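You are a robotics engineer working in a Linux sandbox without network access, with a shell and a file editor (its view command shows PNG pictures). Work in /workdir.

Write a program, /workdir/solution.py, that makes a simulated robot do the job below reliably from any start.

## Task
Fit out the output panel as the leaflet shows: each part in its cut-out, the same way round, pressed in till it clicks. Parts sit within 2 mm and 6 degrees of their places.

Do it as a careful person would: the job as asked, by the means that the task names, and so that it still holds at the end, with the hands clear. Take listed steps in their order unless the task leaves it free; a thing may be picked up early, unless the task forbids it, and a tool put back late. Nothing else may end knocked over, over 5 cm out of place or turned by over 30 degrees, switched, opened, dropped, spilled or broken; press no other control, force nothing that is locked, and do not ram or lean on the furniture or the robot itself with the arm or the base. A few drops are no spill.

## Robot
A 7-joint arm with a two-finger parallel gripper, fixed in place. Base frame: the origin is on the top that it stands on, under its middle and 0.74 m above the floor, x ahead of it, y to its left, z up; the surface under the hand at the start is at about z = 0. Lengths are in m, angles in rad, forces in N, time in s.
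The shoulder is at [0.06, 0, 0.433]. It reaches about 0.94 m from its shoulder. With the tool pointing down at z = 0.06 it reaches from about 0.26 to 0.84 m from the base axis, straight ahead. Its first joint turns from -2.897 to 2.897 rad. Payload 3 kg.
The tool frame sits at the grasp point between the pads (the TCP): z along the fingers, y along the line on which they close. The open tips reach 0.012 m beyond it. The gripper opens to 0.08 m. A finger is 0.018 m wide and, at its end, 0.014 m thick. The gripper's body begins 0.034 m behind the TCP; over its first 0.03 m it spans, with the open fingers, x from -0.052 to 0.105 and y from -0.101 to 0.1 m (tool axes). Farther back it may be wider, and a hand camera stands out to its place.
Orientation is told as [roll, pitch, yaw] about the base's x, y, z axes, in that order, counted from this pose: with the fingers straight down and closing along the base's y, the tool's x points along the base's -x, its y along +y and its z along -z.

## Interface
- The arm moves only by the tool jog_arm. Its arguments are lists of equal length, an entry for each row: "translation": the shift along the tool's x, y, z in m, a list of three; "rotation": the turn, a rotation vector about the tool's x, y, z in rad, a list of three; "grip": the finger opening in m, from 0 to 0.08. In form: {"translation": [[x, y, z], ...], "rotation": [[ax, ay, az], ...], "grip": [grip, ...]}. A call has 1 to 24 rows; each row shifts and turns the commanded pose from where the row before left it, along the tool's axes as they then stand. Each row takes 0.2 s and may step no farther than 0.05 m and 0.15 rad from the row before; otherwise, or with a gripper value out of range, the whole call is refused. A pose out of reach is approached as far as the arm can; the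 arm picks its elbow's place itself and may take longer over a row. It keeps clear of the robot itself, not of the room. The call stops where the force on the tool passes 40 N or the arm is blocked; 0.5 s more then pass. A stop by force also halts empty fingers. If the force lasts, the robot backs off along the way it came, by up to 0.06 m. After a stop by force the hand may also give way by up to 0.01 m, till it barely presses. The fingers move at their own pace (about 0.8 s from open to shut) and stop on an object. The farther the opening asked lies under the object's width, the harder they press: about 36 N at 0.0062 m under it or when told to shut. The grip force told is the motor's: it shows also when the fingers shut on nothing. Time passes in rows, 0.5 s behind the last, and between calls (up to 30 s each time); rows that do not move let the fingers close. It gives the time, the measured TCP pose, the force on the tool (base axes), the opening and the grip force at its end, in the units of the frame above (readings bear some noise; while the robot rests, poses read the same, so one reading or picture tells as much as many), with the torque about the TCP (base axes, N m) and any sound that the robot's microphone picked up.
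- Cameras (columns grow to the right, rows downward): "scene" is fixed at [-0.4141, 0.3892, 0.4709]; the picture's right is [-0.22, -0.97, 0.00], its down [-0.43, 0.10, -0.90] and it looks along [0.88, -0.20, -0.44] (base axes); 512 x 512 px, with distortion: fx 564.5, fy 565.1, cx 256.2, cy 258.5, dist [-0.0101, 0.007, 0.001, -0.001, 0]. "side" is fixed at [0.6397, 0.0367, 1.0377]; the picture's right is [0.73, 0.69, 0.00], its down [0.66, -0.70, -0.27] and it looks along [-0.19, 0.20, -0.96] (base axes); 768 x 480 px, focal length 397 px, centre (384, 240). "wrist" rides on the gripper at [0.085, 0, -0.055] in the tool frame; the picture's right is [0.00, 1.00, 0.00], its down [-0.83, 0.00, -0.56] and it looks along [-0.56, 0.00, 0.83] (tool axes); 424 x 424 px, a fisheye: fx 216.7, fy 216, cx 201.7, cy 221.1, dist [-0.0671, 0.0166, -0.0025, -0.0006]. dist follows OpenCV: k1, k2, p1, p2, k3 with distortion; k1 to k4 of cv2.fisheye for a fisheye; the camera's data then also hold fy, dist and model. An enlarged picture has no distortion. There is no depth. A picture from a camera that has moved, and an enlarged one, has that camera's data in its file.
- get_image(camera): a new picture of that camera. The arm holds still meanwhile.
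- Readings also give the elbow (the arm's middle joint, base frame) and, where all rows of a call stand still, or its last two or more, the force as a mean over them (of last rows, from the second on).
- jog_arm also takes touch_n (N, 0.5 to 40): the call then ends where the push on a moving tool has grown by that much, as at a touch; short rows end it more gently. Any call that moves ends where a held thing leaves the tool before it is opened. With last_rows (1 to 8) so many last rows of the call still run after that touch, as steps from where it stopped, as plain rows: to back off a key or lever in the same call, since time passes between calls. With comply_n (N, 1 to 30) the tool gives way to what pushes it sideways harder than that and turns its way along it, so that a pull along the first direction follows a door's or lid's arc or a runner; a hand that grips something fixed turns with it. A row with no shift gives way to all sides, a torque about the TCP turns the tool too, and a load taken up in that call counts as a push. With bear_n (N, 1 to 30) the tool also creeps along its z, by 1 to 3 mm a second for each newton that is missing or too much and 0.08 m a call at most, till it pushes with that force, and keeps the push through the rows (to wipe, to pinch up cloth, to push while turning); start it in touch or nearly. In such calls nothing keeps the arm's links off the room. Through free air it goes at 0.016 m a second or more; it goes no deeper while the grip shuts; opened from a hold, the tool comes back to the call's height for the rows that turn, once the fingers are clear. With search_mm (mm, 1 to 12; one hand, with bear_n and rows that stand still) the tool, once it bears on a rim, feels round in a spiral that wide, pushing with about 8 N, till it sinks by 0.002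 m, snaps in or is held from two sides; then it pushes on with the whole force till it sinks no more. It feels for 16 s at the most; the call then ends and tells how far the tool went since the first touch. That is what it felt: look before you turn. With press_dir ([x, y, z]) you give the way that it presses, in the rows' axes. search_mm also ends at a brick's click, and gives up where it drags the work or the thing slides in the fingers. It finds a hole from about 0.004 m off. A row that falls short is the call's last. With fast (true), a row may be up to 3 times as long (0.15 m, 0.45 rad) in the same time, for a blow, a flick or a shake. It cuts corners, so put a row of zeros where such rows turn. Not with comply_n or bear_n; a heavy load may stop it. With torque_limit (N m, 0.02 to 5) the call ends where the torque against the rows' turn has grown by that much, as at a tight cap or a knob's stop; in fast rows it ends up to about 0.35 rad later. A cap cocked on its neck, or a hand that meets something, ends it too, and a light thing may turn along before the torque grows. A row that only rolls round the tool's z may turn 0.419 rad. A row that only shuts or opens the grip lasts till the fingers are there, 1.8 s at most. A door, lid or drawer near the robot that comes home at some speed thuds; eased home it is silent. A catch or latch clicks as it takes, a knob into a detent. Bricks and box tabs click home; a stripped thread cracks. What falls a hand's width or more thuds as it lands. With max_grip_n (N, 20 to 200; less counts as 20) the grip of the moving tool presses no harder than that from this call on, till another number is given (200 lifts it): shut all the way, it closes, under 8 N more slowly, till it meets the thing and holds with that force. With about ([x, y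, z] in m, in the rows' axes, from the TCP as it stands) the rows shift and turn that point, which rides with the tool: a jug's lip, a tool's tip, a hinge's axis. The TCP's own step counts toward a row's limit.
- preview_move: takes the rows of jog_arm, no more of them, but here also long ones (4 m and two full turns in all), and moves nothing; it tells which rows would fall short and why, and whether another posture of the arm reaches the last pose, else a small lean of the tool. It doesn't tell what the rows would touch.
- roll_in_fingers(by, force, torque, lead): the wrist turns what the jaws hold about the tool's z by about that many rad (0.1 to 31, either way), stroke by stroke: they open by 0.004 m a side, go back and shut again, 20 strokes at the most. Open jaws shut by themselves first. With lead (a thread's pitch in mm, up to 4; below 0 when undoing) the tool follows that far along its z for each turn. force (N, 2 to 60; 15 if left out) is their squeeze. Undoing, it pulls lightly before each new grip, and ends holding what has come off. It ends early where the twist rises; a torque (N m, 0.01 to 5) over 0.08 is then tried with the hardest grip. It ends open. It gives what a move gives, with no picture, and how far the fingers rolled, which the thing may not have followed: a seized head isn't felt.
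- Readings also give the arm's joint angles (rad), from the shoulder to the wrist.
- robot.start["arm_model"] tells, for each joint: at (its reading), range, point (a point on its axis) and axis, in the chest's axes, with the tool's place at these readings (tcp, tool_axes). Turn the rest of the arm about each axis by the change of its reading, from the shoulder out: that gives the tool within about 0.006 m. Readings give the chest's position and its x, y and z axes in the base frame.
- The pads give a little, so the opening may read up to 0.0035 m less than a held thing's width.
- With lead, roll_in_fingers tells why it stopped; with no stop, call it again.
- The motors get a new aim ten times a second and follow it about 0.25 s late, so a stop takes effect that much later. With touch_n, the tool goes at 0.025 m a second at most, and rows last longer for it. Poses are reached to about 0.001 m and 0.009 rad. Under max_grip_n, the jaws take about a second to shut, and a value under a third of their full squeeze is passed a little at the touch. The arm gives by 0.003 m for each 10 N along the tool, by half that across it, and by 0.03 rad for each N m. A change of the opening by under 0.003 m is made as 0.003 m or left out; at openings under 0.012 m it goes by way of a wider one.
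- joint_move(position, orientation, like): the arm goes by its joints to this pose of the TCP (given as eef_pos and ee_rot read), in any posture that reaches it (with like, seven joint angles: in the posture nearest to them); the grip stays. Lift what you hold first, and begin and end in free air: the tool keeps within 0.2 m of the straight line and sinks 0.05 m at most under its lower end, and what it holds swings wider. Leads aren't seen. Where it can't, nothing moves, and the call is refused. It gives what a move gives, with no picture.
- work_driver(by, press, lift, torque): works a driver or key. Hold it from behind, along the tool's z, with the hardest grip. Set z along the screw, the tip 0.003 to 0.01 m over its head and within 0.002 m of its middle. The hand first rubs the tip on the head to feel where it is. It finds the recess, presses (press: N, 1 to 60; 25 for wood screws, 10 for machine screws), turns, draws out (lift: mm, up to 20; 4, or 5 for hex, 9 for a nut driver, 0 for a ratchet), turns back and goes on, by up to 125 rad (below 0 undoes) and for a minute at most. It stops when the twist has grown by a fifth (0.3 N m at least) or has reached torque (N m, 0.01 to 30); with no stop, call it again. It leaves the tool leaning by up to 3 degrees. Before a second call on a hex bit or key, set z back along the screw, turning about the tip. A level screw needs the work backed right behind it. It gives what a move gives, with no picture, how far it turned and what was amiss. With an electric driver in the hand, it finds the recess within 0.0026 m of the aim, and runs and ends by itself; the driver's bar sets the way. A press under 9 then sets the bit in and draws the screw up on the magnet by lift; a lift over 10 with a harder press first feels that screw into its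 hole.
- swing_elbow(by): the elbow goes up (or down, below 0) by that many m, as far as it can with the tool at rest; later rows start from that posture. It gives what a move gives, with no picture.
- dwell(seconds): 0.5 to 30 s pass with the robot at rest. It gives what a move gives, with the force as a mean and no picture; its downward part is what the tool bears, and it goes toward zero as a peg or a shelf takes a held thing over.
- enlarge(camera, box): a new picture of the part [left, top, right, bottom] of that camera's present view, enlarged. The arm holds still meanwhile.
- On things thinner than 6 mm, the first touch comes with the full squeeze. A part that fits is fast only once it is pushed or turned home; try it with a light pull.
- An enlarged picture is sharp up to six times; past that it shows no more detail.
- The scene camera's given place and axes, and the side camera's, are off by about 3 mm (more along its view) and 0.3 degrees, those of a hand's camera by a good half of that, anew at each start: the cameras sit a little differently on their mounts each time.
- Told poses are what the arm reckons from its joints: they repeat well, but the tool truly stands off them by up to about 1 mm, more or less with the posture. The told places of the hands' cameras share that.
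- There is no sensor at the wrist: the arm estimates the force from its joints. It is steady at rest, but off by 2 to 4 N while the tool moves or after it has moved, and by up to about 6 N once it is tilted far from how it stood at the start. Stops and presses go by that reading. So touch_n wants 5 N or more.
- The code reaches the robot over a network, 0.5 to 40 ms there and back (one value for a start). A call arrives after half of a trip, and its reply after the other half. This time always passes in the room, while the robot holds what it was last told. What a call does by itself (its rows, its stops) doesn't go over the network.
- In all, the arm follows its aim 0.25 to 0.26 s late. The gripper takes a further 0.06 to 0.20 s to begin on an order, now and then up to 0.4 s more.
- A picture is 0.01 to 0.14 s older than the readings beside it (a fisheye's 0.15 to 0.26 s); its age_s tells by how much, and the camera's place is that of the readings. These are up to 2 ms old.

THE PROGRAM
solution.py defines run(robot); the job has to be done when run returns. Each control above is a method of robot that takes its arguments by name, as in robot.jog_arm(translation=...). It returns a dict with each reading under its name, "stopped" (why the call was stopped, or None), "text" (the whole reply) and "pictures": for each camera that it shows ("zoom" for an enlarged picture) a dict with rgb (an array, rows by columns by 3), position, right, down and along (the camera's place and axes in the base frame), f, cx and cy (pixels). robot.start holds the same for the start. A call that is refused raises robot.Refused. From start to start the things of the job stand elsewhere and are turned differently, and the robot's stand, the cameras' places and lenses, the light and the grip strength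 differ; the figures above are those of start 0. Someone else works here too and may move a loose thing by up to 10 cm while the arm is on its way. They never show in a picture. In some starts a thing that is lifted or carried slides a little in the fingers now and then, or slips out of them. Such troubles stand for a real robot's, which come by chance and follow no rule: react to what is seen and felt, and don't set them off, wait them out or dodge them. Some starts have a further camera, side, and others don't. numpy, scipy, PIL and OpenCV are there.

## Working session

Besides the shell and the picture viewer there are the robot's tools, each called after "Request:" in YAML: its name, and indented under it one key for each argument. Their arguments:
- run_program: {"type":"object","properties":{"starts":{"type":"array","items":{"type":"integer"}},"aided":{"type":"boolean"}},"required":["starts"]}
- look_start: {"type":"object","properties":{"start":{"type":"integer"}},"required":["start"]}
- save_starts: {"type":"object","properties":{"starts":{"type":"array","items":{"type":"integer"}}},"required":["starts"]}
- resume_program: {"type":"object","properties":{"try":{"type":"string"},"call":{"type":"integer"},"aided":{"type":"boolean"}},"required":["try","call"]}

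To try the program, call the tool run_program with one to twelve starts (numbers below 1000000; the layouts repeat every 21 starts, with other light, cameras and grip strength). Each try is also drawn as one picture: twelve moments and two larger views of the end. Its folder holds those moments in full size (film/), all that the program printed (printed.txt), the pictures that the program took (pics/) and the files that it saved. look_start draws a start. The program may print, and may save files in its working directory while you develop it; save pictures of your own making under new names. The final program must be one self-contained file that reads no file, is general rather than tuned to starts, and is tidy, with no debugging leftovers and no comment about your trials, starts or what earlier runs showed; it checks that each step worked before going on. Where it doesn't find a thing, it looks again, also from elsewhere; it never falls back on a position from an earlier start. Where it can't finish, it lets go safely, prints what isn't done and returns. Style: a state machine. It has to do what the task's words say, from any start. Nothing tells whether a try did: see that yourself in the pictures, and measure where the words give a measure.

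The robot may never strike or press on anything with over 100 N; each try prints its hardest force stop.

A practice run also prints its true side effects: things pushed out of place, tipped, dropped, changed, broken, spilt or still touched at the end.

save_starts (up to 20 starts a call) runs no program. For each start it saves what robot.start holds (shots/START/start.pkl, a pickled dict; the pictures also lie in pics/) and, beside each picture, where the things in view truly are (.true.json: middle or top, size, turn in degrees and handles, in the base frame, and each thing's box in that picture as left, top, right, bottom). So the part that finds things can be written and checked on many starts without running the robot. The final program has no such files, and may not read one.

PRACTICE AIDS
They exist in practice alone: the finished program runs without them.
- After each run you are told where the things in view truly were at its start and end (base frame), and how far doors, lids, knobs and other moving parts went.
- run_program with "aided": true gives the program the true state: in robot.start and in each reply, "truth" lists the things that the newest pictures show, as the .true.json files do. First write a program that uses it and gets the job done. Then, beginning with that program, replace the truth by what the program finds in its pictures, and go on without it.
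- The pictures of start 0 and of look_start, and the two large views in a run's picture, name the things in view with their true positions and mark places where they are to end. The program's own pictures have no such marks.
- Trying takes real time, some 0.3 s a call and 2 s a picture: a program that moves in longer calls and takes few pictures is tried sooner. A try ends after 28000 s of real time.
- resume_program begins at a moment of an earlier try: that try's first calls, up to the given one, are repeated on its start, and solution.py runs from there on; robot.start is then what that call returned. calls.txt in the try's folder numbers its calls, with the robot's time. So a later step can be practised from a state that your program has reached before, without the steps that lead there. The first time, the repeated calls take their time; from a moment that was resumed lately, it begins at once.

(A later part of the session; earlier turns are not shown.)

```bash
cd /workdir; cat src/00_head.py src/10_geometry.py src/15_shapes.py src/20_things.py
```

```text
"""Fits out the output panel: finds the spilled parts, stands each one up, sets it into its
cut-out in the leaflet's order and presses it home.

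Lengths are in m unless a name or a table says mm.  Poses are 4 x 4 matrices.
"""
from dataclasses import dataclass, field
from functools import cache, cached_property
from itertools import islice, product

import cv2
import numpy as np
from scipy.ndimage import gaussian_filter, maximum_filter
from scipy.sparse.csgraph import dijkstra
from scipy.spatial.transform import Rotation

MM = 1e-3
DEG = np.pi / 180
X, Y, Z = np.eye(3)
# ---------------------------------------------------------------------------------------------
# Poses
# ---------------------------------------------------------------------------------------------

def turn(vector):
    """Rotation matrix (or matrices) of a rotation vector."""
    vector = np.array(vector, float)
    return Rotation.from_rotvec(vector.reshape(-1, 3)).as_matrix().reshape(vector.shape + (3,))


def turn_vector(matrix):
    return Rotation.from_matrix(matrix).as_rotvec()


def about_y(angle):
    c, s, one, zero = np.cos(angle), np.sin(angle), np.ones_like(angle), np.zeros_like(angle)
    return np.stack([c, zero, s, zero, one, zero, -s, zero, c], -1).reshape(np.shape(angle) + (3, 3))


def about_z(angle):
    c, s, one, zero = np.cos(angle), np.sin(angle), np.ones_like(angle), np.zeros_like(angle)
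    return np.stack([c, -s, zero, s, c, zero, zero, zero, one], -1).reshape(np.shape(angle) + (3, 3))


def make_pose(rotation=np.eye(3), position=(0, 0, 0)):
    rotation, position = np.asarray(rotation, float), np.asarray(position, float)
    pose = np.zeros(np.broadcast_shapes(rotation.shape[:-2], position.shape[:-1]) + (4, 4))
    pose[..., :3, :3], pose[..., :3, 3], pose[..., 3, 3] = rotation, position, 1
    return pose


def shift(position):
    return make_pose(position=position)


def raised(pose, height):
    return shift(np.multiply.outer(height, Z)) @ pose


def invert(pose):
    back = np.swapaxes(pose[..., :3, :3], -1, -2)
    return make_pose(back, -(back @ pose[..., :3, 3:])[..., 0])


def carry(pose, points):
    """Points given in the frame of a pose, expressed in the frame that the pose is given in."""
    points = np.asarray(points, float)
    if pose.ndim == 2:
        return points @ pose[:3, :3].T + pose[:3, 3]
    offset = pose[..., :3, 3] if points.ndim == 1 else pose[..., None, :3, 3]
    return points @ np.swapaxes(pose[..., :3, :3], -1, -2) + offset


def nudge(pose, step, pivot):
    """The pose shifted by step[:3] and turned by step[3:] about a point, in the outer frame."""
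    rotation = turn(step[..., 3:])
    return make_pose(rotation, pivot + step[..., :3] - (rotation @ pivot[..., None])[..., 0]) @ pose


def length(vector):
    return np.linalg.norm(vector, axis=-1)


def unit(vector):
    vector = np.asarray(vector, float)
    return vector / np.maximum(length(vector), 1e-12)[..., None]


def angle_between(a, b):
    return np.arccos(np.clip(np.sum(unit(a) * unit(b), -1), -1, 1))


def pose_gap(a, b):
    """Distance and angle between two poses."""
    return length(a[:3, 3] - b[:3, 3]), length(turn_vector(a[:3, :3].T @ b[:3, :3]))


def sphere_points(count):
    index = np.arange(count) + 0.5
    height, azimuth = 1 - 2 * index / count, index * np.pi * (1 + 5 ** 0.5)
    radius = np.sqrt(1 - height ** 2)
    return np.c_[radius * np.cos(azimuth), radius * np.sin(azimuth), height]


def grid(*axes):
    """Every combination of the values on the axes, one to a row."""
    return np.stack(np.meshgrid(*axes, indexing='ij'), -1).reshape(-1, len(axes))
# ---------------------------------------------------------------------------------------------
# Shapes for seeing, boxes for keeping clear
# ---------------------------------------------------------------------------------------------

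def rectangle(width, depth, z, x=0.0, y=0.0):
    """Corners in m, counter-clockwise, from measures in mm; z may hold one height per corner."""
    corners = np.array([[-1, -1], [1, -1], [1, 1], [-1, 1]]) * [width / 2, depth / 2] + [x, y]
    return np.c_[corners, np.broadcast_to(z, 4)] * MM


def circle(diameter, z, x=0.0, y=0.0, sides=24):
    """Corners in m, counter-clockwise, from measures in mm."""
    a = np.arange(sides) * 2 * np.pi / sides
    return np.c_[x + diameter / 2 * np.cos(a), y + diameter / 2 * np.sin(a), np.full(sides, z)] * MM


def outline(size, z, inset=0.0, x=0.0, y=0.0):
    """A circle for a size of one number, a rectangle for one of two."""
    return (circle if len(size) == 1 else rectangle)(*(s - 2 * inset for s in size), z, x, y)


def ring_normal(ring):
    return unit(np.cross(ring[1] - ring[0], ring[2] - ring[1]))


@dataclass
class Edges:
    """Straight edges with the normals of the two faces that meet in each.

    An edge shows as an outline where just one face is turned to the camera; a crease also shows
    where both are.
    """
    start: np.ndarray
    end: np.ndarray
    face_a: np.ndarray
    face_b: np.ndarray
    crease: np.ndarray

    @staticmethod
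    def join(items):
        return Edges(*(np.concatenate([getattr(e, name) for e in items])
                       for name in ('start', 'end', 'face_a', 'face_b', 'crease')))

    @staticmethod
    def loop(ring, face_a, face_b, crease):
        return Edges(ring, np.roll(ring, -1, 0), np.broadcast_to(face_a, ring.shape),
                     np.broadcast_to(face_b, ring.shape), np.full(len(ring), crease))

    @staticmethod
    def printed(ring):
        """The border of a flat mark on a face."""
        return Edges.loop(ring, ring_normal(ring), ring_normal(ring), True)

    @staticmethod
    def opening(ring, depth):
        """The upper and lower rim of a cut-out in a level sheet."""
        wall = unit(np.cross(Z, np.roll(ring, -1, 0) - ring))
        return Edges.join([Edges.loop(ring, Z, wall, False),
                           Edges.loop(ring - depth * Z, -Z, wall, False)])


class Block:
    """A convex solid through a stack of rings, all of one material."""

    def __init__(self, material, *rings):
        self.material = material
        rings = np.array(rings)
        self.corners = rings.reshape(-1, 3)
        low, high = rings[:-1], rings[1:]
        sides = unit(np.cross(np.roll(high, -1, 1) - low, high - np.roll(low, -1, 1)))
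        bottom, top = -ring_normal(rings[0]), ring_normal(rings[-1])
        self.normals = np.vstack([bottom, sides.reshape(-1, 3), top])
        self.offsets = (self.normals @ self.corners.T).max(1)
        bands = [bottom, *sides, top]
        edges = [Edges.loop(ring, bands[i], bands[i + 1], False) for i, ring in enumerate(rings)]
        edges += [Edges(a, b, side, np.roll(side, 1, 0), np.zeros(len(a), bool))
                  for a, b, side in zip(low, high, sides)]
        self.edges = Edges.join(edges)
        self.edges.crease = angle_between(self.edges.face_a, self.edges.face_b) > 58 * DEG

    def cast(self, origin, directions, inset=0.0):
        """Ray parameter at which rays enter the block (inf for a miss), and the face entered."""
        slope = self.normals @ directions.T
        slope[np.abs(slope) < 1e-12] = 1e-12
        t = (self.offsets - inset - origin @ self.normals.T).reshape(-1, len(self.offsets)).T / slope
        entering = np.where(slope < 0, t, -np.inf)
        enter, leave = entering.max(0), np.where(slope > 0, t, np.inf).min(0)
        return np.where((enter < leave) & (leave > 0), enter, np.inf), entering.argmax(0)


def box_block(material, x, y, z):
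    """A block from its ranges along the three axes, in mm."""
    size, middle = (x[1] - x[0], y[1] - y[0]), ((x[0] + x[1]) / 2, (y[0] + y[1]) / 2)
    return Block(material, rectangle(*size, z[0], *middle), rectangle(*size, z[1], *middle))


class Shape:
    """Blocks with flat marks on them: what a thing looks like, in its own frame."""

    def __init__(self, blocks, marks=(), edges=None, spacing=1.2 * MM):
        self.blocks, self.marks = blocks, marks
        self.corners = np.vstack([b.corners for b in blocks])
        self.middle = (self.corners.min(0) + self.corners.max(0)) / 2
        self.radius = length(self.corners - self.middle).max()
        if edges is None:
            edges = [b.edges for b in blocks] + [Edges.printed(ring) for _, ring in marks]
        self.edges = Edges.join(edges)
        spans = self.edges.end - self.edges.start
        counts = np.round(length(spans) / spacing).astype(int)
        self.sample_edge = np.repeat(np.arange(len(counts)), counts)
        share = np.concatenate([(np.arange(n) + 0.5) / max(n, 1) for n in counts])
        self.samples = self.edges.start[self.sample_edge] + spans[self.sample_edge] * share[:, None]
        self.tangents = unit(spans[self.sample_edge])

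    def cast(self, origin, directions):
        """Distance to the first hit along unit rays, the material there and the normal there."""
        depth = np.full(len(directions), np.inf)
        material = np.full(len(directions), UNKNOWN)
        normal = np.zeros((len(directions), 3))
        near = np.flatnonzero(length(np.cross(self.middle - origin, directions)) < self.radius)
        origins = origin if origin.ndim == 1 else origin[near]
        for block in self.blocks:
            t, face = block.cast(origins, directions[near])
            nearer = t < depth[near]
            hit = near[nearer]
            depth[hit], material[hit], normal[hit] = t[nearer], block.material, block.normals[face[nearer]]
        points = origin + directions * np.minimum(depth, 10)[:, None]
        for mark, ring in self.marks:
            up = ring_normal(ring)
            level = np.flatnonzero(np.abs((points - ring[0]) @ up) < 0.5 * MM)
            inward = np.cross(up, np.roll(ring, -1, 0) - ring)
            material[level[(points[level] @ inward.T > np.sum(ring * inward, 1)).all(1)]] = mark
        return depth, material, normal

    def hides(self, eye, points, slack=0.3 * MM):
        """Which points the shape hides from an eye, all in the shape's frame."""
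        rays, distance = unit(points - eye), length(points - eye)
        hidden = np.zeros(len(points), bool)
        near = np.flatnonzero(length(np.cross(self.middle - eye, rays)) < self.radius)
        for block in self.blocks if len(near) else ():
            hidden[near] |= block.cast(eye, rays[near], 0.05 * MM)[0] < distance[near] - slack
        return hidden

    def visible_samples(self, eye):
        """Indices of the edge samples that an eye sees, in the shape's frame."""
        sight = unit(eye - self.samples)
        facing_a = np.sum(self.edges.face_a[self.sample_edge] * sight, 1)
        facing_b = np.sum(self.edges.face_b[self.sample_edge] * sight, 1)
        border = (facing_a > 0) != (facing_b > 0)
        crease = self.edges.crease[self.sample_edge] & (np.minimum(facing_a, facing_b) > 0.15)
        index = np.flatnonzero((border | crease) & (np.abs(np.sum(self.tangents * sight, 1)) < 0.95))
        return index[~self.hides(eye, self.samples[index])]


@dataclass
class Boxes:
    """Oriented boxes: poses (... x k x 4 x 4) and half sizes (k x 3)."""
    poses: np.ndarray
    halves: np.ndarray

    @staticmethod
    def of(*ranges):
        """Boxes along the axes, each from its three ranges in mm."""
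        ranges = np.array(ranges, float) * MM
        return Boxes(shift(ranges.mean(2)), np.abs(ranges[..., 1] - ranges[..., 0]) / 2)

    @staticmethod
    def around(blocks):
        return Boxes.of(*(np.c_[b.corners.min(0), b.corners.max(0)] / MM for b in blocks))

    @staticmethod
    def join(items):
        return Boxes(np.concatenate([b.poses for b in items], -3), np.vstack([b.halves for b in items]))

    def at(self, pose):
        return Boxes(pose[..., None, :, :] @ self.poses, self.halves)

    def only(self, which):
        return Boxes(self.poses[..., which, :, :], self.halves[which])

    def grown(self, by):
        return Boxes(self.poses, self.halves + by)

    def as_screen(self):
        """The boxes as a shape that only blocks the view."""
        rings = [(carry(pose, rectangle(2 * x, 2 * y, -z)), carry(pose, rectangle(2 * x, 2 * y, z)))
                 for pose, (x, y, z) in zip(self.poses, self.halves / MM)]
        return Shape([Block(UNKNOWN, *pair) for pair in rings], spacing=10.0)


def clearance(movers, fixed, cap=0.02):
    """For each of n sets of moving boxes, its least gap to the fixed ones (up to `cap`)."""
    back = invert(fixed.poses)
    middles = np.einsum('fij,nkj->nkfi', back[:, :3], movers.poses[..., :, 3], optimize=True)
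    outside = length(np.maximum(np.abs(middles) - fixed.halves, 0))
    n, k, f = np.nonzero(outside < length(movers.halves)[:, None] + cap)
    axes, offset = back[f, :3, :3] @ movers.poses[n, k, :3, :3], middles[n, k, f]
    a, b, size = fixed.halves[f], movers.halves[k], np.abs(axes)
    gap = np.full(len(n), -np.inf)
    for apart in (np.abs(offset) - a - np.einsum('pij,pj->pi', size, b),
                  np.abs(np.einsum('pij,pi->pj', axes, offset)) - b - np.einsum('pij,pi->pj', size, a)):
        gap = np.maximum(gap, length(np.maximum(apart, 0)) + np.minimum(apart.max(1), 0))
    near = np.flatnonzero(gap < cap)
    axes, size, offset, a, b = axes[near], size[near], offset[near], a[near], b[near]
    for i, j, k in ((0, 1, 2), (1, 2, 0), (2, 0, 1)):
        reach = (a[:, j, None] * size[:, k] + a[:, k, None] * size[:, j]
                 + np.roll(b, -1, 1) * np.roll(size[:, i], -2, 1)
                 + np.roll(b, -2, 1) * np.roll(size[:, i], -1, 1))
        apart = np.abs(offset[:, k, None] * axes[:, j] - offset[:, j, None] * axes[:, k]) - reach
        norm = np.sqrt(np.maximum(1 - axes[:, i] ** 2, 0))
        gap[near] = np.maximum(gap[near], np.where(norm > 0.02, apart / np.maximum(norm, 0.02), -1).max(1))
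    least = np.full(len(movers.poses), cap)
    np.minimum.at(least, n, gap)
    return least
# ---------------------------------------------------------------------------------------------
# The parts and the bench.  A part's frame lies in the middle of its foot with z through its face;
# fitted, it has the pallet's axes: x from the outlets to the switch, y towards the leaflet.
# ---------------------------------------------------------------------------------------------

BLACK, WHITE, RED, BLUE, GREEN, METAL, DISPLAY, TABLE, PALLET, TRAY, PANEL, HOLE, UNKNOWN = range(13)
PART_MATERIALS = 7
CHAMFER, CHAMFER_HEIGHT = 1.5, 3.0      # mm, at the foot of every part
PANEL_TOP = 48.0                        # mm


class Kind:
    """A type of part: a black body under a flange, both round or both square.  Measures in mm.

    `turns` is the number of ways in which it fits its cut-out; where it matters which, `cue` is
    the material of the marks that tell.  Where a control stands on the flange, `ledge` is how far
    the fingertips may reach in from its rim to press the part home.
    """

    def __init__(self, name, body, neck, flange, face, material, tops=(), marks=(),
                 turns=1, cue=None, ledge=np.inf):
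        self.name, self.body, self.neck, self.flange, self.face = name, body, neck, flange, face
        self.turns, self.cue, self.ledge = turns, cue, ledge
        self.round = len(body) == 1
        trunk = Block(BLACK, outline(body, 0, CHAMFER), outline(body, CHAMFER_HEIGHT), outline(body, neck))
        collar = Block(material, outline(flange, neck, 0.5), outline(flange, neck + 0.5),
                       outline(flange, face - 0.5), outline(flange, face, 0.5))
        self.shape = Shape([trunk, collar, *tops], marks)
        self.boxes = Boxes.around(self.shape.blocks)
        self.height = self.shape.corners[:, 2].max() / MM


OUTLET = Kind('mains outlet', (40, 40), 24, (46, 46), 28, WHITE, turns=4, cue=BLACK,
              marks=[(BLACK, rectangle(3, 9, 28, 0, 9)),
                     (BLACK, circle(5.8, 28, -10, -7, 12)), (BLACK, circle(5.8, 28, 10, -7, 12))])
METER = Kind('volt meter', (45, 26), 22.5, (50, 31), 25.7, BLACK, turns=2, cue=WHITE,
             marks=[(DISPLAY, rectangle(42, 20, 25.7)),
                    (WHITE, np.array([[14.5, -6.9, 25.7], [16.1, -6.9, 25.7], [13.3, 1.3, 25.7], [11.6, 1.3, 25.7]]) * MM),
                    (WHITE, np.array([[14.7, -6.9, 25.7], [16.3, -6.9, 25.7], [19.2, 1.3, 25.7], [17.5, 1.3, 25.7]]) * MM)])
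MODULE = Kind('charging module', (31, 17), 26, (36, 22), 29.3, BLUE, turns=2,
              marks=[(METAL, rectangle(13.7, 6.4, 29.3, x)) for x in (-7.5, 7.5)])
ROCKER = Kind('rocker switch', (22, 28), 24, (26, 32), 27, BLACK, turns=2, cue=WHITE, ledge=2.3,
              tops=[Block(RED, rectangle(18, 12, 27, 0, -6), rectangle(18, 12, (33, 33, 29, 29), 0, -6)),
                    Block(RED, rectangle(18, 12, 27, 0, 6), rectangle(18, 12, 29, 0, 6))],
              marks=[(WHITE, rectangle(1.6, 6, 29, 0, 6.6))])
LAMP = Kind('pilot lamp', (13,), 24, (17,), 27, GREEN,
            tops=[Block(GREEN, circle(13.3, 27), circle(13.25, 30.3), circle(11, 33.2), circle(6, 34))])
BREAKER = Kind('reset breaker', (16,), 28, (22,), 32, METAL, ledge=4.0,
               tops=[Block(BLACK, circle(9.5, 32), circle(9.5, 38.3), circle(8.1, 39))])
KINDS = [OUTLET, METER, MODULE, ROCKER, LAMP, BREAKER]


@dataclass(frozen=True)
class Slot:
    """A cut-out, its place on the pallet in mm and the kind of part that belongs in it."""
    kind: Kind
    x: float
    y: float

    def rim(self, grown=0.0):
        return outline(self.kind.body, PANEL_TOP, -0.25 - grown, self.x, self.y)

    @property
    def seat(self):
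        """The pose of the fitted part on the pallet."""
        return shift(np.array([self.x, self.y, PANEL_TOP - self.kind.neck]) * MM)


SLOTS = [Slot(OUTLET, -90, -2), Slot(OUTLET, -32, -2), Slot(METER, 36, 22), Slot(MODULE, 36, -26),
         Slot(ROCKER, 98, 20), Slot(LAMP, 109, -27), Slot(BREAKER, 80, -27)]    # the leaflet's order

POCKETS = [rectangle(42, 42, 22, -250, 45), rectangle(42, 42, 22, -250, -45), rectangle(47, 28, 22, 225, 55),
           rectangle(33, 19, 22, 225, -5), rectangle(18, 18, 22, 225, -60), rectangle(24, 30, 22, 290, 55),
           rectangle(15, 15, 22, 292, -45)]
TABLE_TOP = box_block(TABLE, (-680, 680), (-390, 390), (-200, 0))
PALLET_BLOCKS = [box_block(PALLET, (-340, 340), (-120, 120), (0, 14)),
                 box_block(TRAY, (-290, -210), (-85, 85), (14, 22)),
                 box_block(TRAY, (190, 322), (-90, 90), (14, 22)),
                 box_block(TRAY, (-140, 140), (-66, 66), (14, 45))]
SHEET = box_block(PANEL, (-128, 128), (-54, 54), (44, PANEL_TOP))
FIXTURE = Shape([TABLE_TOP, *PALLET_BLOCKS, SHEET],
                marks=[(PALLET, ring) for ring in POCKETS] + [(HOLE, slot.rim(1)) for slot in SLOTS],
                edges=[block.edges for block in (*PALLET_BLOCKS, SHEET)], spacing=6 * MM)
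PANEL_EDGES = Shape([SHEET], spacing=1.5 * MM,
                    edges=[Edges.printed(SHEET.corners[4:]), *(Edges.opening(slot.rim(), 2 * MM) for slot in SLOTS)])
SHEET_SCREEN = Shape([SHEET], spacing=1.0)
FIXTURE_BOXES = Boxes.join([Boxes.around([*PALLET_BLOCKS, SHEET]),
                            Boxes.of(((-1500, 1500), (-1500, 1500), (-200, 0)),     # table
                                     ((-1500, 1500), (380, 600), (0, 1500)),        # wall behind
                                     ((660, 900), (-1500, 1500), (0, 1500)))])      # wall beside

# The leaflet's frame lies in the middle of its lower edge; the board leans back over its foot.
LEAFLET_LEAN = make_pose(turn(60 * DEG * X), 5 * MM * Z)
LEAFLET_FACE = carry(LEAFLET_LEAN, rectangle(420, 300, 0, 0, 150))
LEAFLET = Shape([Block(UNKNOWN, rectangle(420, 192, 0, 0, 96), LEAFLET_FACE)],
                edges=[Edges.printed(LEAFLET_FACE + 0.3 * MM * Z)], spacing=6 * MM)
LEAFLET_BOXES = Boxes.join([Boxes.of(((-213, 213), (-5, 304), (-10, 3))).at(LEAFLET_LEAN),
                            Boxes.of(((-213, 213), (0, 196), (0, 5)))])


def ground_map(holes=()):
    """Heights of the table, the pallet and what is fixed to it, on a 1 mm raster."""
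    heights = np.zeros((800, 1400), np.float32)
    for ring in (*(block.corners[4:] for block in (*PALLET_BLOCKS, SHEET)), *(p - 8 * MM * Z for p in POCKETS), *holes):
        corners = np.round(ring[:, :2] / MM + (700, 400)).astype(np.int32)
        cv2.fillConvexPoly(heights, corners, float(ring[0, 2]))
    return heights


GROUND = ground_map()
LOW_GROUND = cv2.erode(ground_map([slot.rim() - 30 * MM * Z for slot in SLOTS]), np.ones((5, 5)))


def ground_height(points, heights=GROUND):
    """Height of the ground under points in the pallet's frame."""
    return heights[np.clip(points[..., 1] / MM + 400.5, 0, 799).astype(int),
                   np.clip(points[..., 0] / MM + 700.5, 0, 1399).astype(int)]
```

```bash
cd /workdir; cat src/30_kinematics.py src/40_vision.py src/50_bench.py
```

```text
# ---------------------------------------------------------------------------------------------
# The arm's kinematics and bulk
# ---------------------------------------------------------------------------------------------

SHOULDER = np.array([0.06, 0, 0.433])
UPPER_ARM = np.array([0.0825, 0, 0.316])
FOREARM = np.array([-0.0825, 0, 0.384])
WRIST_TO_TOOL = np.array([-0.088, 0, 0.207])
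JOINT_RANGE = np.array([[-2.862, 2.862], [-1.727, 1.727], [-2.862, 2.862], [0.105, 3.036],
                        [-2.862, 2.862], [-0.575, 3.124], [-3.647, 2.076]])
TOOL_DOWN = np.diag([-1.0, 1, -1])
CAMERA_SLANT = 0.5975
CAMERA_IN_TOOL = make_pose(about_y(-CAMERA_SLANT) @ about_z(np.pi / 2), [0.0847, -0.0007, -0.0549])
FULL_OPENING = 0.08
FINGERTIP = 0.012

HAND_BOXES = Boxes.join([
    Boxes.of(((-20, 20), (-104, 104), (-104, -34)),       # body
             ((-53, -20), (-17, 17), (-94, -43)),         # box at the back
             ((-46, 46), (-46, 46), (-156, -98)),         # flange
             ((-27, 27), (-112, 112), (-146, -98)),       # grip and cable
             ((20, 90), (-6, 6), (-104, -72))),           # camera stalk
    Boxes.of(((-14, 14), (-14, 14), (-27, 1))).at(CAMERA_IN_TOOL)])
HOUSING_BOXES = Boxes.of(((-132, -44), (-46, 46), (-82, 51)), ((-60, 48), (-56, 56), (-50, 50)))
FOREARM_BOXES = Boxes.of(((-50, 50), (20, 130), (-170, 52)), ((-58, 58), (-58, 110), (-400, -170)),
                         ((20, 145), (-115, 115), (-445, -325)))
STAND_BOXES = Boxes.of(((-200, 150), (-130, 220), (69, 100)),         # plate
                       ((-115, 115), (-115, 115), (0, 70)),           # pedestal
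                       ((-100, 133), (-90, 90), (100, 240)),          # foot of the arm
                       ((100, 160), (-60, 60), (120, 240)),           # room that it keeps in front
                       ((-10, 130), (-70, 70), (240, 360)),           # first link
                       ((-45, 165), (-105, 105), (360, 500)),         # shoulder
                       ((-205, -115), (125, 215), (100, 125)),        # foot of the post
                       ((-186, -134), (144, 196), (125, 1200)))       # post


def finger_boxes(opening, travel=0.0):
    """Both fingers in the tool's frame, with the room they sweep as each opens by `travel` more."""
    t = travel / MM
    parts = [((-6.5, 6.5), (0, t + 14), (0, 12)), ((-9, 9), (0, t + 14), (-7, 9.5)),
             ((-9.5, 9.5), (5, t + 21), (-16, -7)), ((-10.5, 10.5), (10, t + 26), (-34, -16))]
    finger = Boxes.of(*parts).at(shift(np.multiply.outer(opening, Y / 2)))
    return Boxes.join([finger, finger.at(make_pose(about_z(np.pi)))])


def link_poses(joints):
    """Poses of the forearm (at the wrist), the wrist housing and the tool."""
    q = np.moveaxis(np.asarray(joints, float), -1, 0)
    upper = about_z(q[0]) @ about_y(q[1]) @ about_z(q[2])
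    lower = upper @ about_y(q[3])
    wrist = SHOULDER + upper @ UPPER_ARM + lower @ FOREARM
    forearm = lower @ about_z(q[4])
    housing = forearm @ about_y(q[5])
    tool = make_pose(housing @ about_z(q[6]), wrist + housing @ WRIST_TO_TOOL)
    return make_pose(forearm, wrist), make_pose(housing, wrist), tool


def tool_pose(joints):
    return link_poses(joints)[2]


def arm_boxes(joints):
    forearm, housing, _ = link_poses(joints)
    return Boxes.join([FOREARM_BOXES.at(forearm), HOUSING_BOXES.at(housing)])


def postures(tools, margin=0.1, spare=3 * MM):
    """All postures (n x m x 7) for n tool poses, over a sweep of the last joint; NaN where none.

    The joints keep `margin` from their stops, and the arm stays `spare` short of full stretch.
    """
    rotation, position = tools[:, None, :3, :3], tools[:, None, :3, 3]
    to_shoulder = ((SHOULDER - position)[..., None, :] @ rotation)[..., 0, :]
    sweep = np.r_[np.arange(-12, 13) * 0.1, np.arange(1.4, 4.95, 0.2)]
    q7 = -np.arctan2(to_shoulder[..., 1], to_shoulder[..., 0]) + sweep
    q7 = (q7 - JOINT_RANGE[6].mean() + np.pi) % (2 * np.pi) - np.pi + JOINT_RANGE[6].mean()
    housing = rotation @ about_z(-q7)
    back = ((SHOULDER - position)[..., None, :] @ housing)[..., 0, :] + WRIST_TO_TOOL
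    a, b = length(UPPER_ARM), length(FOREARM)
    span = np.where(length(back) < a + b - spare, length(back), np.nan)
    with np.errstate(invalid='ignore'):
        q4 = np.arccos((span ** 2 - a * a - b * b) / (2 * a * b)) + angle_between(UPPER_ARM, FOREARM)
        seen = -about_y(-q4) @ UPPER_ARM - FOREARM
        lean = np.arcsin(-back[..., 1] / seen[..., 0])
    found = []
    for q5 in (lean, np.where(lean > 0, np.pi, -np.pi) - lean):
        q6 = np.arctan2(np.cos(q5) * seen[..., 0], seen[..., 2]) - np.arctan2(back[..., 0], back[..., 2])
        q6 = (q6 + np.pi / 2) % (2 * np.pi) - np.pi / 2
        upper = housing @ about_y(-q6) @ about_z(-q5) @ about_y(-q4)
        sign = np.where(upper[..., 2, 0] > 0, -1.0, 1.0)
        q1 = np.arctan2(sign * upper[..., 1, 2], sign * upper[..., 0, 2])
        q2 = sign * np.arccos(np.clip(upper[..., 2, 2], -1, 1))
        q3 = np.arctan2(sign * upper[..., 2, 1], -sign * upper[..., 2, 0])
        found.append(np.stack([q1, q2, q3, q4, q5, q6, q7], -1))
    found = np.concatenate(found, 1)
    inside = ((found > JOINT_RANGE[:, 0] + margin) & (found < JOINT_RANGE[:, 1] - margin)).all(-1)
    return np.where(inside[..., None], found, np.nan)


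def awkwardness(joints):
    """How far a posture is from elbow up with every joint well inside its range."""
    room = np.minimum(joints - JOINT_RANGE[:, 0], JOINT_RANGE[:, 1] - joints)
    return (0.6 * joints[..., 2] ** 2 + 0.15 * joints[..., 4] ** 2
            + 3 * np.sum(np.maximum(0.4 - room, 0) ** 2, -1))


def best_postures(tools, near=None):
    """For each tool pose the easiest posture, or that closest to `near`, and its cost (or inf)."""
    options = postures(tools)
    cost = awkwardness(options)
    if near is not None:
        cost = cost + 4 * np.sum((options - np.reshape(near, (-1, 1, 7))) ** 2, -1)
    cost = np.nan_to_num(cost, nan=np.inf)
    best = cost.argmin(1)
    rows = np.arange(len(tools))
    return np.nan_to_num(options[rows, best]), cost[rows, best]
# ---------------------------------------------------------------------------------------------
# Pictures, and fitting shapes to their edges
# ---------------------------------------------------------------------------------------------

class View:
    """A picture of the hand's camera; `mount` corrects the camera's told place."""

    def __init__(self, picture, mount, opening):
        self.rgb, self.opening = picture['rgb'], opening
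        axes = np.array([picture['right'], picture['down'], picture['along']], float).T
        self.told = make_pose(Rotation.from_matrix(axes).as_matrix(), picture['position'])
        self.pose = self.told @ mount
        self.tool = self.told @ invert(CAMERA_IN_TOOL)
        self.focal = np.array([picture['f'], picture.get('fy', picture['f'])], float)
        self.middle = np.array([picture['cx'], picture['cy']]) - 0.5
        self.fisheye = picture['dist'] if picture.get('model') == 'fisheye' else None
        self.size = np.array(self.rgb.shape[1::-1])
        self._tones = {}

    @property
    def eye(self):
        return self.pose[:3, 3]

    @cached_property
    def hand(self):
        """The hand as a shape that blocks the view, and its pose."""
        boxes = Boxes.join([HAND_BOXES.only([0]), finger_boxes(self.opening)])
        return boxes.grown(1.2 * MM).as_screen(), self.tool

    def project(self, points):
        local = (points - self.eye) @ self.pose[:3, :3]
        if self.fisheye is None:
            plane = local[..., :2] / np.maximum(local[..., 2:], 1e-4)
        else:
            angle = np.arctan2(length(local[..., :2]), local[..., 2])
            bent = angle * (1 + sum(k * angle ** (2 * i + 2) for i, k in enumerate(self.fisheye)))
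            plane = unit(local[..., :2]) * bent[..., None]
        return plane * self.focal + self.middle

    def rays(self, pixels):
        """Unit rays through pixels of an enlarged picture."""
        plane = (pixels - self.middle) / self.focal
        return unit(np.c_[plane, np.ones(len(plane))] @ self.pose[:3, :3].T)

    def contains(self, pixels, border=0.0):
        return ((pixels >= border) & (pixels <= self.size - 1 - border)).all(-1)

    def shows(self, points, screens=(), slack=1.5 * MM):
        """Which points lie in the picture, hidden neither by the hand nor by the screens."""
        shown = self.contains(self.project(points), 3)
        for screen, place in (self.hand, *screens):
            back = invert(place)
            shown[shown] = ~screen.hides(carry(back, self.eye), carry(back, points[shown]), slack)
        return shown

    def pixel_size(self, points):
        return float(np.mean((points - self.eye) @ self.pose[:3, 2]) / self.focal[0])

    def tones(self, blur):
        """The picture smoothed, on a scale on which dark and light edges weigh alike."""
        if blur not in self._tones:
            smooth = cv2.GaussianBlur(self.rgb.astype(np.float32), (0, 0), blur)
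            self._tones[blur] = np.log(smooth + 20)
        return self._tones[blur]


def sample(image, pixels):
    """Values of an image at pixels (any leading axes)."""
    flat = pixels.reshape(len(pixels), -1, 2).astype(np.float32)
    values = cv2.remap(image, flat, None, cv2.INTER_LINEAR, borderMode=cv2.BORDER_REPLICATE)
    return values.reshape(pixels.shape[:-1] + image.shape[2:])


@dataclass
class Matches:
    """Edge samples of a shape in one view, and where the picture has an edge across each."""
    view: View
    samples: np.ndarray
    pixels: np.ndarray
    across: np.ndarray
    weight: np.ndarray
    scale: float

    def errors(self, pose):
        """How far the samples lie off the picture's edges, in m at their distance."""
        off = self.view.project(carry(pose, self.samples)) - self.pixels
        return np.sum(off * self.across, 1) * self.scale


def match_edges(view, shape, pose, reach, screens):
    """Looks for the picture's edges within `reach` of the shape's; `screens` may hide it."""
    index = shape.visible_samples(carry(invert(pose), view.eye))
    index = index[view.shows(carry(pose, shape.samples[index]), screens)]
    if len(index) < 4:
        return None
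    points = carry(pose, shape.samples[index])
    pixels = view.project(points)
    along = unit(view.project(points + 0.1 * MM * shape.tangents[index] @ pose[:3, :3].T) - pixels)
    across = along[:, ::-1] * [1, -1]
    scale = view.pixel_size(points)
    radius = max(reach / scale, 2.0)
    step = 1.0 if radius < 14 else 2.0
    offsets = np.arange(-np.ceil(radius / step) - 2, np.ceil(radius / step) + 3) * step
    strip = (pixels[:, None, None] + across[:, None, None] * offsets[:, None, None]
             + along[:, None, None] * np.array([-2.5, 0, 2.5])[:, None])
    profile = sample(view.tones(step), strip).mean(2)
    slope = length(profile[:, 2:] - profile[:, :-2])
    before, here, after = slope[:, :-2], slope[:, 1:-1], slope[:, 2:]
    offsets = offsets[2:-2]
    floor = np.clip(3 * np.percentile(slope, 25), 0.02, 0.06)
    strength = np.clip((here - floor) / (here + 2 * floor), 0, 1) * ((here >= before) & (here > after))
    best = (strength * np.exp(-0.5 * (offsets / (0.7 * radius)) ** 2)).argmax(1)
    rows = np.arange(len(best))
    before, here, after = before[rows, best], here[rows, best], after[rows, best]
    fine = np.clip(0.5 * (before - after) / np.minimum(before - 2 * here + after, -1e-6), -0.5, 0.5)
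    found = pixels + across * (offsets[best] + fine * step)[:, None]
    return Matches(view, shape.samples[index], found, across, strength[rows, best], scale)


def match_views(views, shape, pose, reach, screens):
    return [m for m in (match_edges(view, shape, pose, reach, screens) for view in views) if m]


def robust_step(errors, weight, spread, stiffness, pull=0.0):
    """One reweighted Gauss-Newton step for a function of a few small numbers."""
    count = len(stiffness)
    base = errors(np.zeros(count))
    jacobian = np.array([(errors(e) - base) / 1e-5 for e in np.eye(count) * 1e-5]).T
    step = np.zeros(count)
    for _ in range(4):
        w = weight / (1 + ((base + jacobian @ step) / spread) ** 2) ** 2 / spread ** 2
        normal = jacobian.T @ (jacobian * w[:, None]) + np.diag(stiffness)
        step = -np.linalg.solve(normal, jacobian.T @ (w * base) + stiffness * pull)
    return step


def edge_support(found, errors):
    """The share of a shape's visible edges that the pictures bear out."""
    weight = np.concatenate([m.weight for m in found])
    tolerance = np.concatenate([np.full(len(m.weight), max(0.4 * MM, m.scale)) for m in found])
    return float(np.mean(np.minimum(3 * weight, 1) * np.exp(-0.5 * (errors / tolerance) ** 2)))


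def fit_edges(views, shape, pose, reaches_mm, screens=(), free=(1, 1, 1, 1, 1, 1), axes=np.eye(3)):
    """Refines a pose on the edges in the views; also tells the share of edges borne out.

    `free` tells along and about which of the `axes` the pose may change.
    """
    basis = np.kron(np.eye(2), axes)
    stiffness = np.where(free, [1 / (2 * MM) ** 2] * 3 + [1 / 0.1 ** 2] * 3, 1e16)
    support = 0.0
    for reach in np.array(reaches_mm) * MM:
        found = match_views(views, shape, pose, reach, screens)
        if not found:
            return pose, 0.0
        pivot = carry(pose, shape.middle)

        def errors(step):
            moved = nudge(pose, basis @ step, pivot)
            return np.concatenate([m.errors(moved) for m in found])

        step = robust_step(errors, np.concatenate([m.weight for m in found]), reach * 0.6, stiffness)
        support = edge_support(found, errors(step))
        pose = nudge(pose, basis @ step, pivot)
    return pose, support


def calibrate(views, pallet):
    """The pallet's pose and the camera's mount, from pictures of the panel from all sides."""
    mount, support = np.eye(4), 0.0
    spreads = np.array([9 * MM, 9 * MM, 1 * MM, 0.002, 0.002, 0.1, 2 * MM, 2 * MM, 3.5 * MM, 0.004, 0.004, 0.004])
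    for reach in np.array([5, 4, 3, 3, 2, 1.4, 1, 0.7, 0.5]) * MM:
        for view in views:
            view.pose = view.told @ mount
        found = match_views(views, PANEL_EDGES, pallet, reach, ())
        if not found:
            return pallet, mount, 0.0

        def stepped(step):
            return nudge(pallet, step[:6], pallet[:3, 3]), mount @ make_pose(turn(step[9:]), step[6:9])

        def errors(step):
            moved, remounted = stepped(step)
            for view in views:
                view.pose = view.told @ remounted
            return np.concatenate([m.errors(moved) for m in found])

        pull = np.r_[0, 0, pallet[2, 3], np.cross(Z, pallet[:3, 2]), mount[:3, 3], turn_vector(mount[:3, :3])]
        step = robust_step(errors, 0.02 * np.concatenate([m.weight for m in found]), reach * 0.5,
                           1 / spreads ** 2, pull)
        support = edge_support(found, errors(step))
        pallet, mount = stepped(step)
    return pallet, mount, support


def find_pallet(view):
    """Where the orange trays and the light panel are in a picture, and how well they show."""
    cell, count = 5 * MM, 360
    axis = (np.arange(count) - count // 2) * cell
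    blue, green, red = cv2.split(view.tones(0.7)[..., ::-1])
    orange = np.clip((red - blue) / 0.4, 0, 1) * np.clip((green - blue) / 0.15, 0, 1)
    light = np.clip((np.minimum(red, blue) - np.median(green)) / 0.3, 0, 1)
    layers = []
    for image, height, inside in ((orange, 22 * MM, np.isclose(GROUND, 22 * MM)),
                                  (light, PANEL_TOP * MM, np.isclose(GROUND, PANEL_TOP * MM))):
        pixels = view.project(grid(axis, axis, [height])[:, [1, 0, 2]]).reshape(count, count, 2)
        inside = cv2.resize(inside.astype(np.float32), None, fx=MM / cell, fy=MM / cell, interpolation=cv2.INTER_AREA)
        around = cv2.dilate(inside, np.ones((9, 9))) - inside
        template = inside / inside.sum() - around / around.sum()
        layers.append((np.pad(sample(image, pixels) * view.contains(pixels), 75), template))
    best = (-np.inf, None)
    for yaw in np.arange(0, 360, 2.0):
        warp = cv2.getRotationMatrix2D((139.5, 79.5), -yaw, 1) + [[0, 0, 75 - 139.5], [0, 0, 75 - 79.5]]
        score = sum(cv2.matchTemplate(plan, cv2.warpAffine(template, warp, (151, 151)), cv2.TM_CCORR)
                    for plan, template in layers) / 2
        row, column = np.unravel_index(score.argmax(), score.shape)
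        if score[row, column] > best[0]:
            best = (score[row, column], make_pose(about_z(yaw * DEG), [axis[column], axis[row], 0]))
    return best[1], best[0]


def find_leaflet(views, pallet):
    """The pose of the leaflet, a light board behind the pallet, and the share of edges seen."""
    options = grid(np.arange(-260, 261, 12) * MM, np.arange(120, 301, 8) * MM, np.arange(-15, 16, 3) * DEG)
    poses = pallet @ make_pose(about_z(options[:, 2]), np.c_[options[:, :2], np.zeros(len(options))])
    along, up = np.linspace(-0.19, 0.19, 9), np.linspace(0.02, 0.2, 5)
    inner, outer = (carry(LEAFLET_LEAN, np.vstack([grid(along, [gap], [0]), grid([gap - 0.21, 0.21 - gap], up, [0])]))
                    for gap in (0.008, -0.008))
    score = np.zeros(len(poses))
    for view in views:
        light = cv2.GaussianBlur(view.tones(1.0).min(2), (0, 0), 1.5)
        inside, outside = (view.project(carry(poses, points)) for points in (inner, outer))
        step = np.clip(sample(light, inside) - sample(light, outside), -0.6, 0.6)
        score += np.sum(step * (view.contains(inside) & view.contains(outside)), 1)
    return fit_edges(views, LEAFLET, poses[score.argmax()], (10, 7, 5, 4), free=(1, 1, 0, 0, 0, 1))
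# ---------------------------------------------------------------------------------------------
# What is known of the bench
# ---------------------------------------------------------------------------------------------

STAND = STAND_BOXES.grown(3 * MM).as_screen()
LEAFLET_ZONE = Boxes.of(((-450, 450), (130, 400), (0, 280)))


@dataclass(eq=False)
class Part:
    kind: Kind
    pose: np.ndarray
    facing_known: bool = False

    @property
    def centre(self):
        return carry(self.pose, self.kind.shape.middle)

    @property
    def tilt(self):
        return angle_between(self.pose[:3, 2], Z)

    @property
    def boxes(self):
        return self.kind.boxes.at(self.pose)


class Bench:
    """The places of the pallet, the leaflet and the parts, as last seen.

    `white` is the panel's colour in the pictures; `tried` holds the tool poses tried for this cut-out.
    """

    def __init__(self, pallet):
        self.pallet = pallet
        self.leaflet = None
        self.white = None
        self.loose = []
        self.fitted = {}
        self.tried = []

    def point(self, x, y, z):
        """A point given in mm on the pallet."""
        return carry(self.pallet, np.array([x, y, z]) * MM)

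    @property
    def panel_halves(self):
        return [self.point(x, 0, PANEL_TOP) for x in (-60, 70)]

    def parts(self, without=()):
        return [part for part in (*self.loose, *self.fitted.values()) if part not in without]

    def needed(self, kind):
        """How many parts of a kind are still to be fitted."""
        return sum(slot.kind is kind and slot not in self.fitted for slot in SLOTS)

    def missing(self, kind):
        """How many of those have not been found."""
        return self.needed(kind) - sum(part.kind is kind for part in self.loose)

    def has_room(self, part):
        """Whether a part could lie where it seems to, clear of the middles of the others."""
        return all(length(part.centre - other.centre) > 12 * MM for other in self.parts())

    def add(self, part, keep=()):
        """Notes a loose part; if there is one too many of its kind, the nearest older one has moved."""
        if not self.missing(part.kind):
            self.loose.remove(min((other for other in self.loose if other.kind is part.kind and other not in keep),
                                  key=lambda other: length(other.centre - part.centre)))
        self.loose.append(part)

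    def scenery(self, without=()):
        """Everything that shows in pictures, as shapes with their poses."""
        fixed = [(FIXTURE, self.pallet), (STAND, np.eye(4))]
        if self.leaflet is not None:
            fixed.append((LEAFLET, self.leaflet))
        return fixed + [(part.kind.shape, part.pose) for part in self.parts(without)]

    def obstacles(self, without=()):
        leaflet = LEAFLET_ZONE.at(self.pallet) if self.leaflet is None else LEAFLET_BOXES.at(self.leaflet)
        return Boxes.join([FIXTURE_BOXES.at(self.pallet), STAND_BOXES, leaflet]
                          + [part.boxes for part in self.parts(without)])

    def staleness(self, tools):
        """For each tool pose, a cost for how often much the same has been tried; inf if too often."""
        tried = np.reshape(self.tried, (-1, 1, 4, 4))
        alike = ((length((tools - tried)[..., :3, 3]) < 8 * MM) & (length((tools - tried)[..., :3, 1]) < 0.3)
                 & (length((tools - tried)[..., :3, 2]) < 0.3))
        return np.array([0, 4, 8, np.inf])[np.minimum(alike.sum(0), 3)]

    def in_sight(self, eyes, points):
        """Which points (columns) the fixed things leave in sight of which eyes (rows)."""
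        origins, ends = np.repeat(eyes, len(points), 0), np.tile(points, (len(eyes), 1))
        clear = np.ones(len(ends), bool)
        for shape, pose in self.scenery(without=self.parts()):
            back = invert(pose)
            depth = shape.cast(carry(back, origins), unit(ends - origins) @ back[:3, :3].T)[0]
            clear &= depth > length(ends - origins) - 8 * MM
        return clear.reshape(len(eyes), -1)
```

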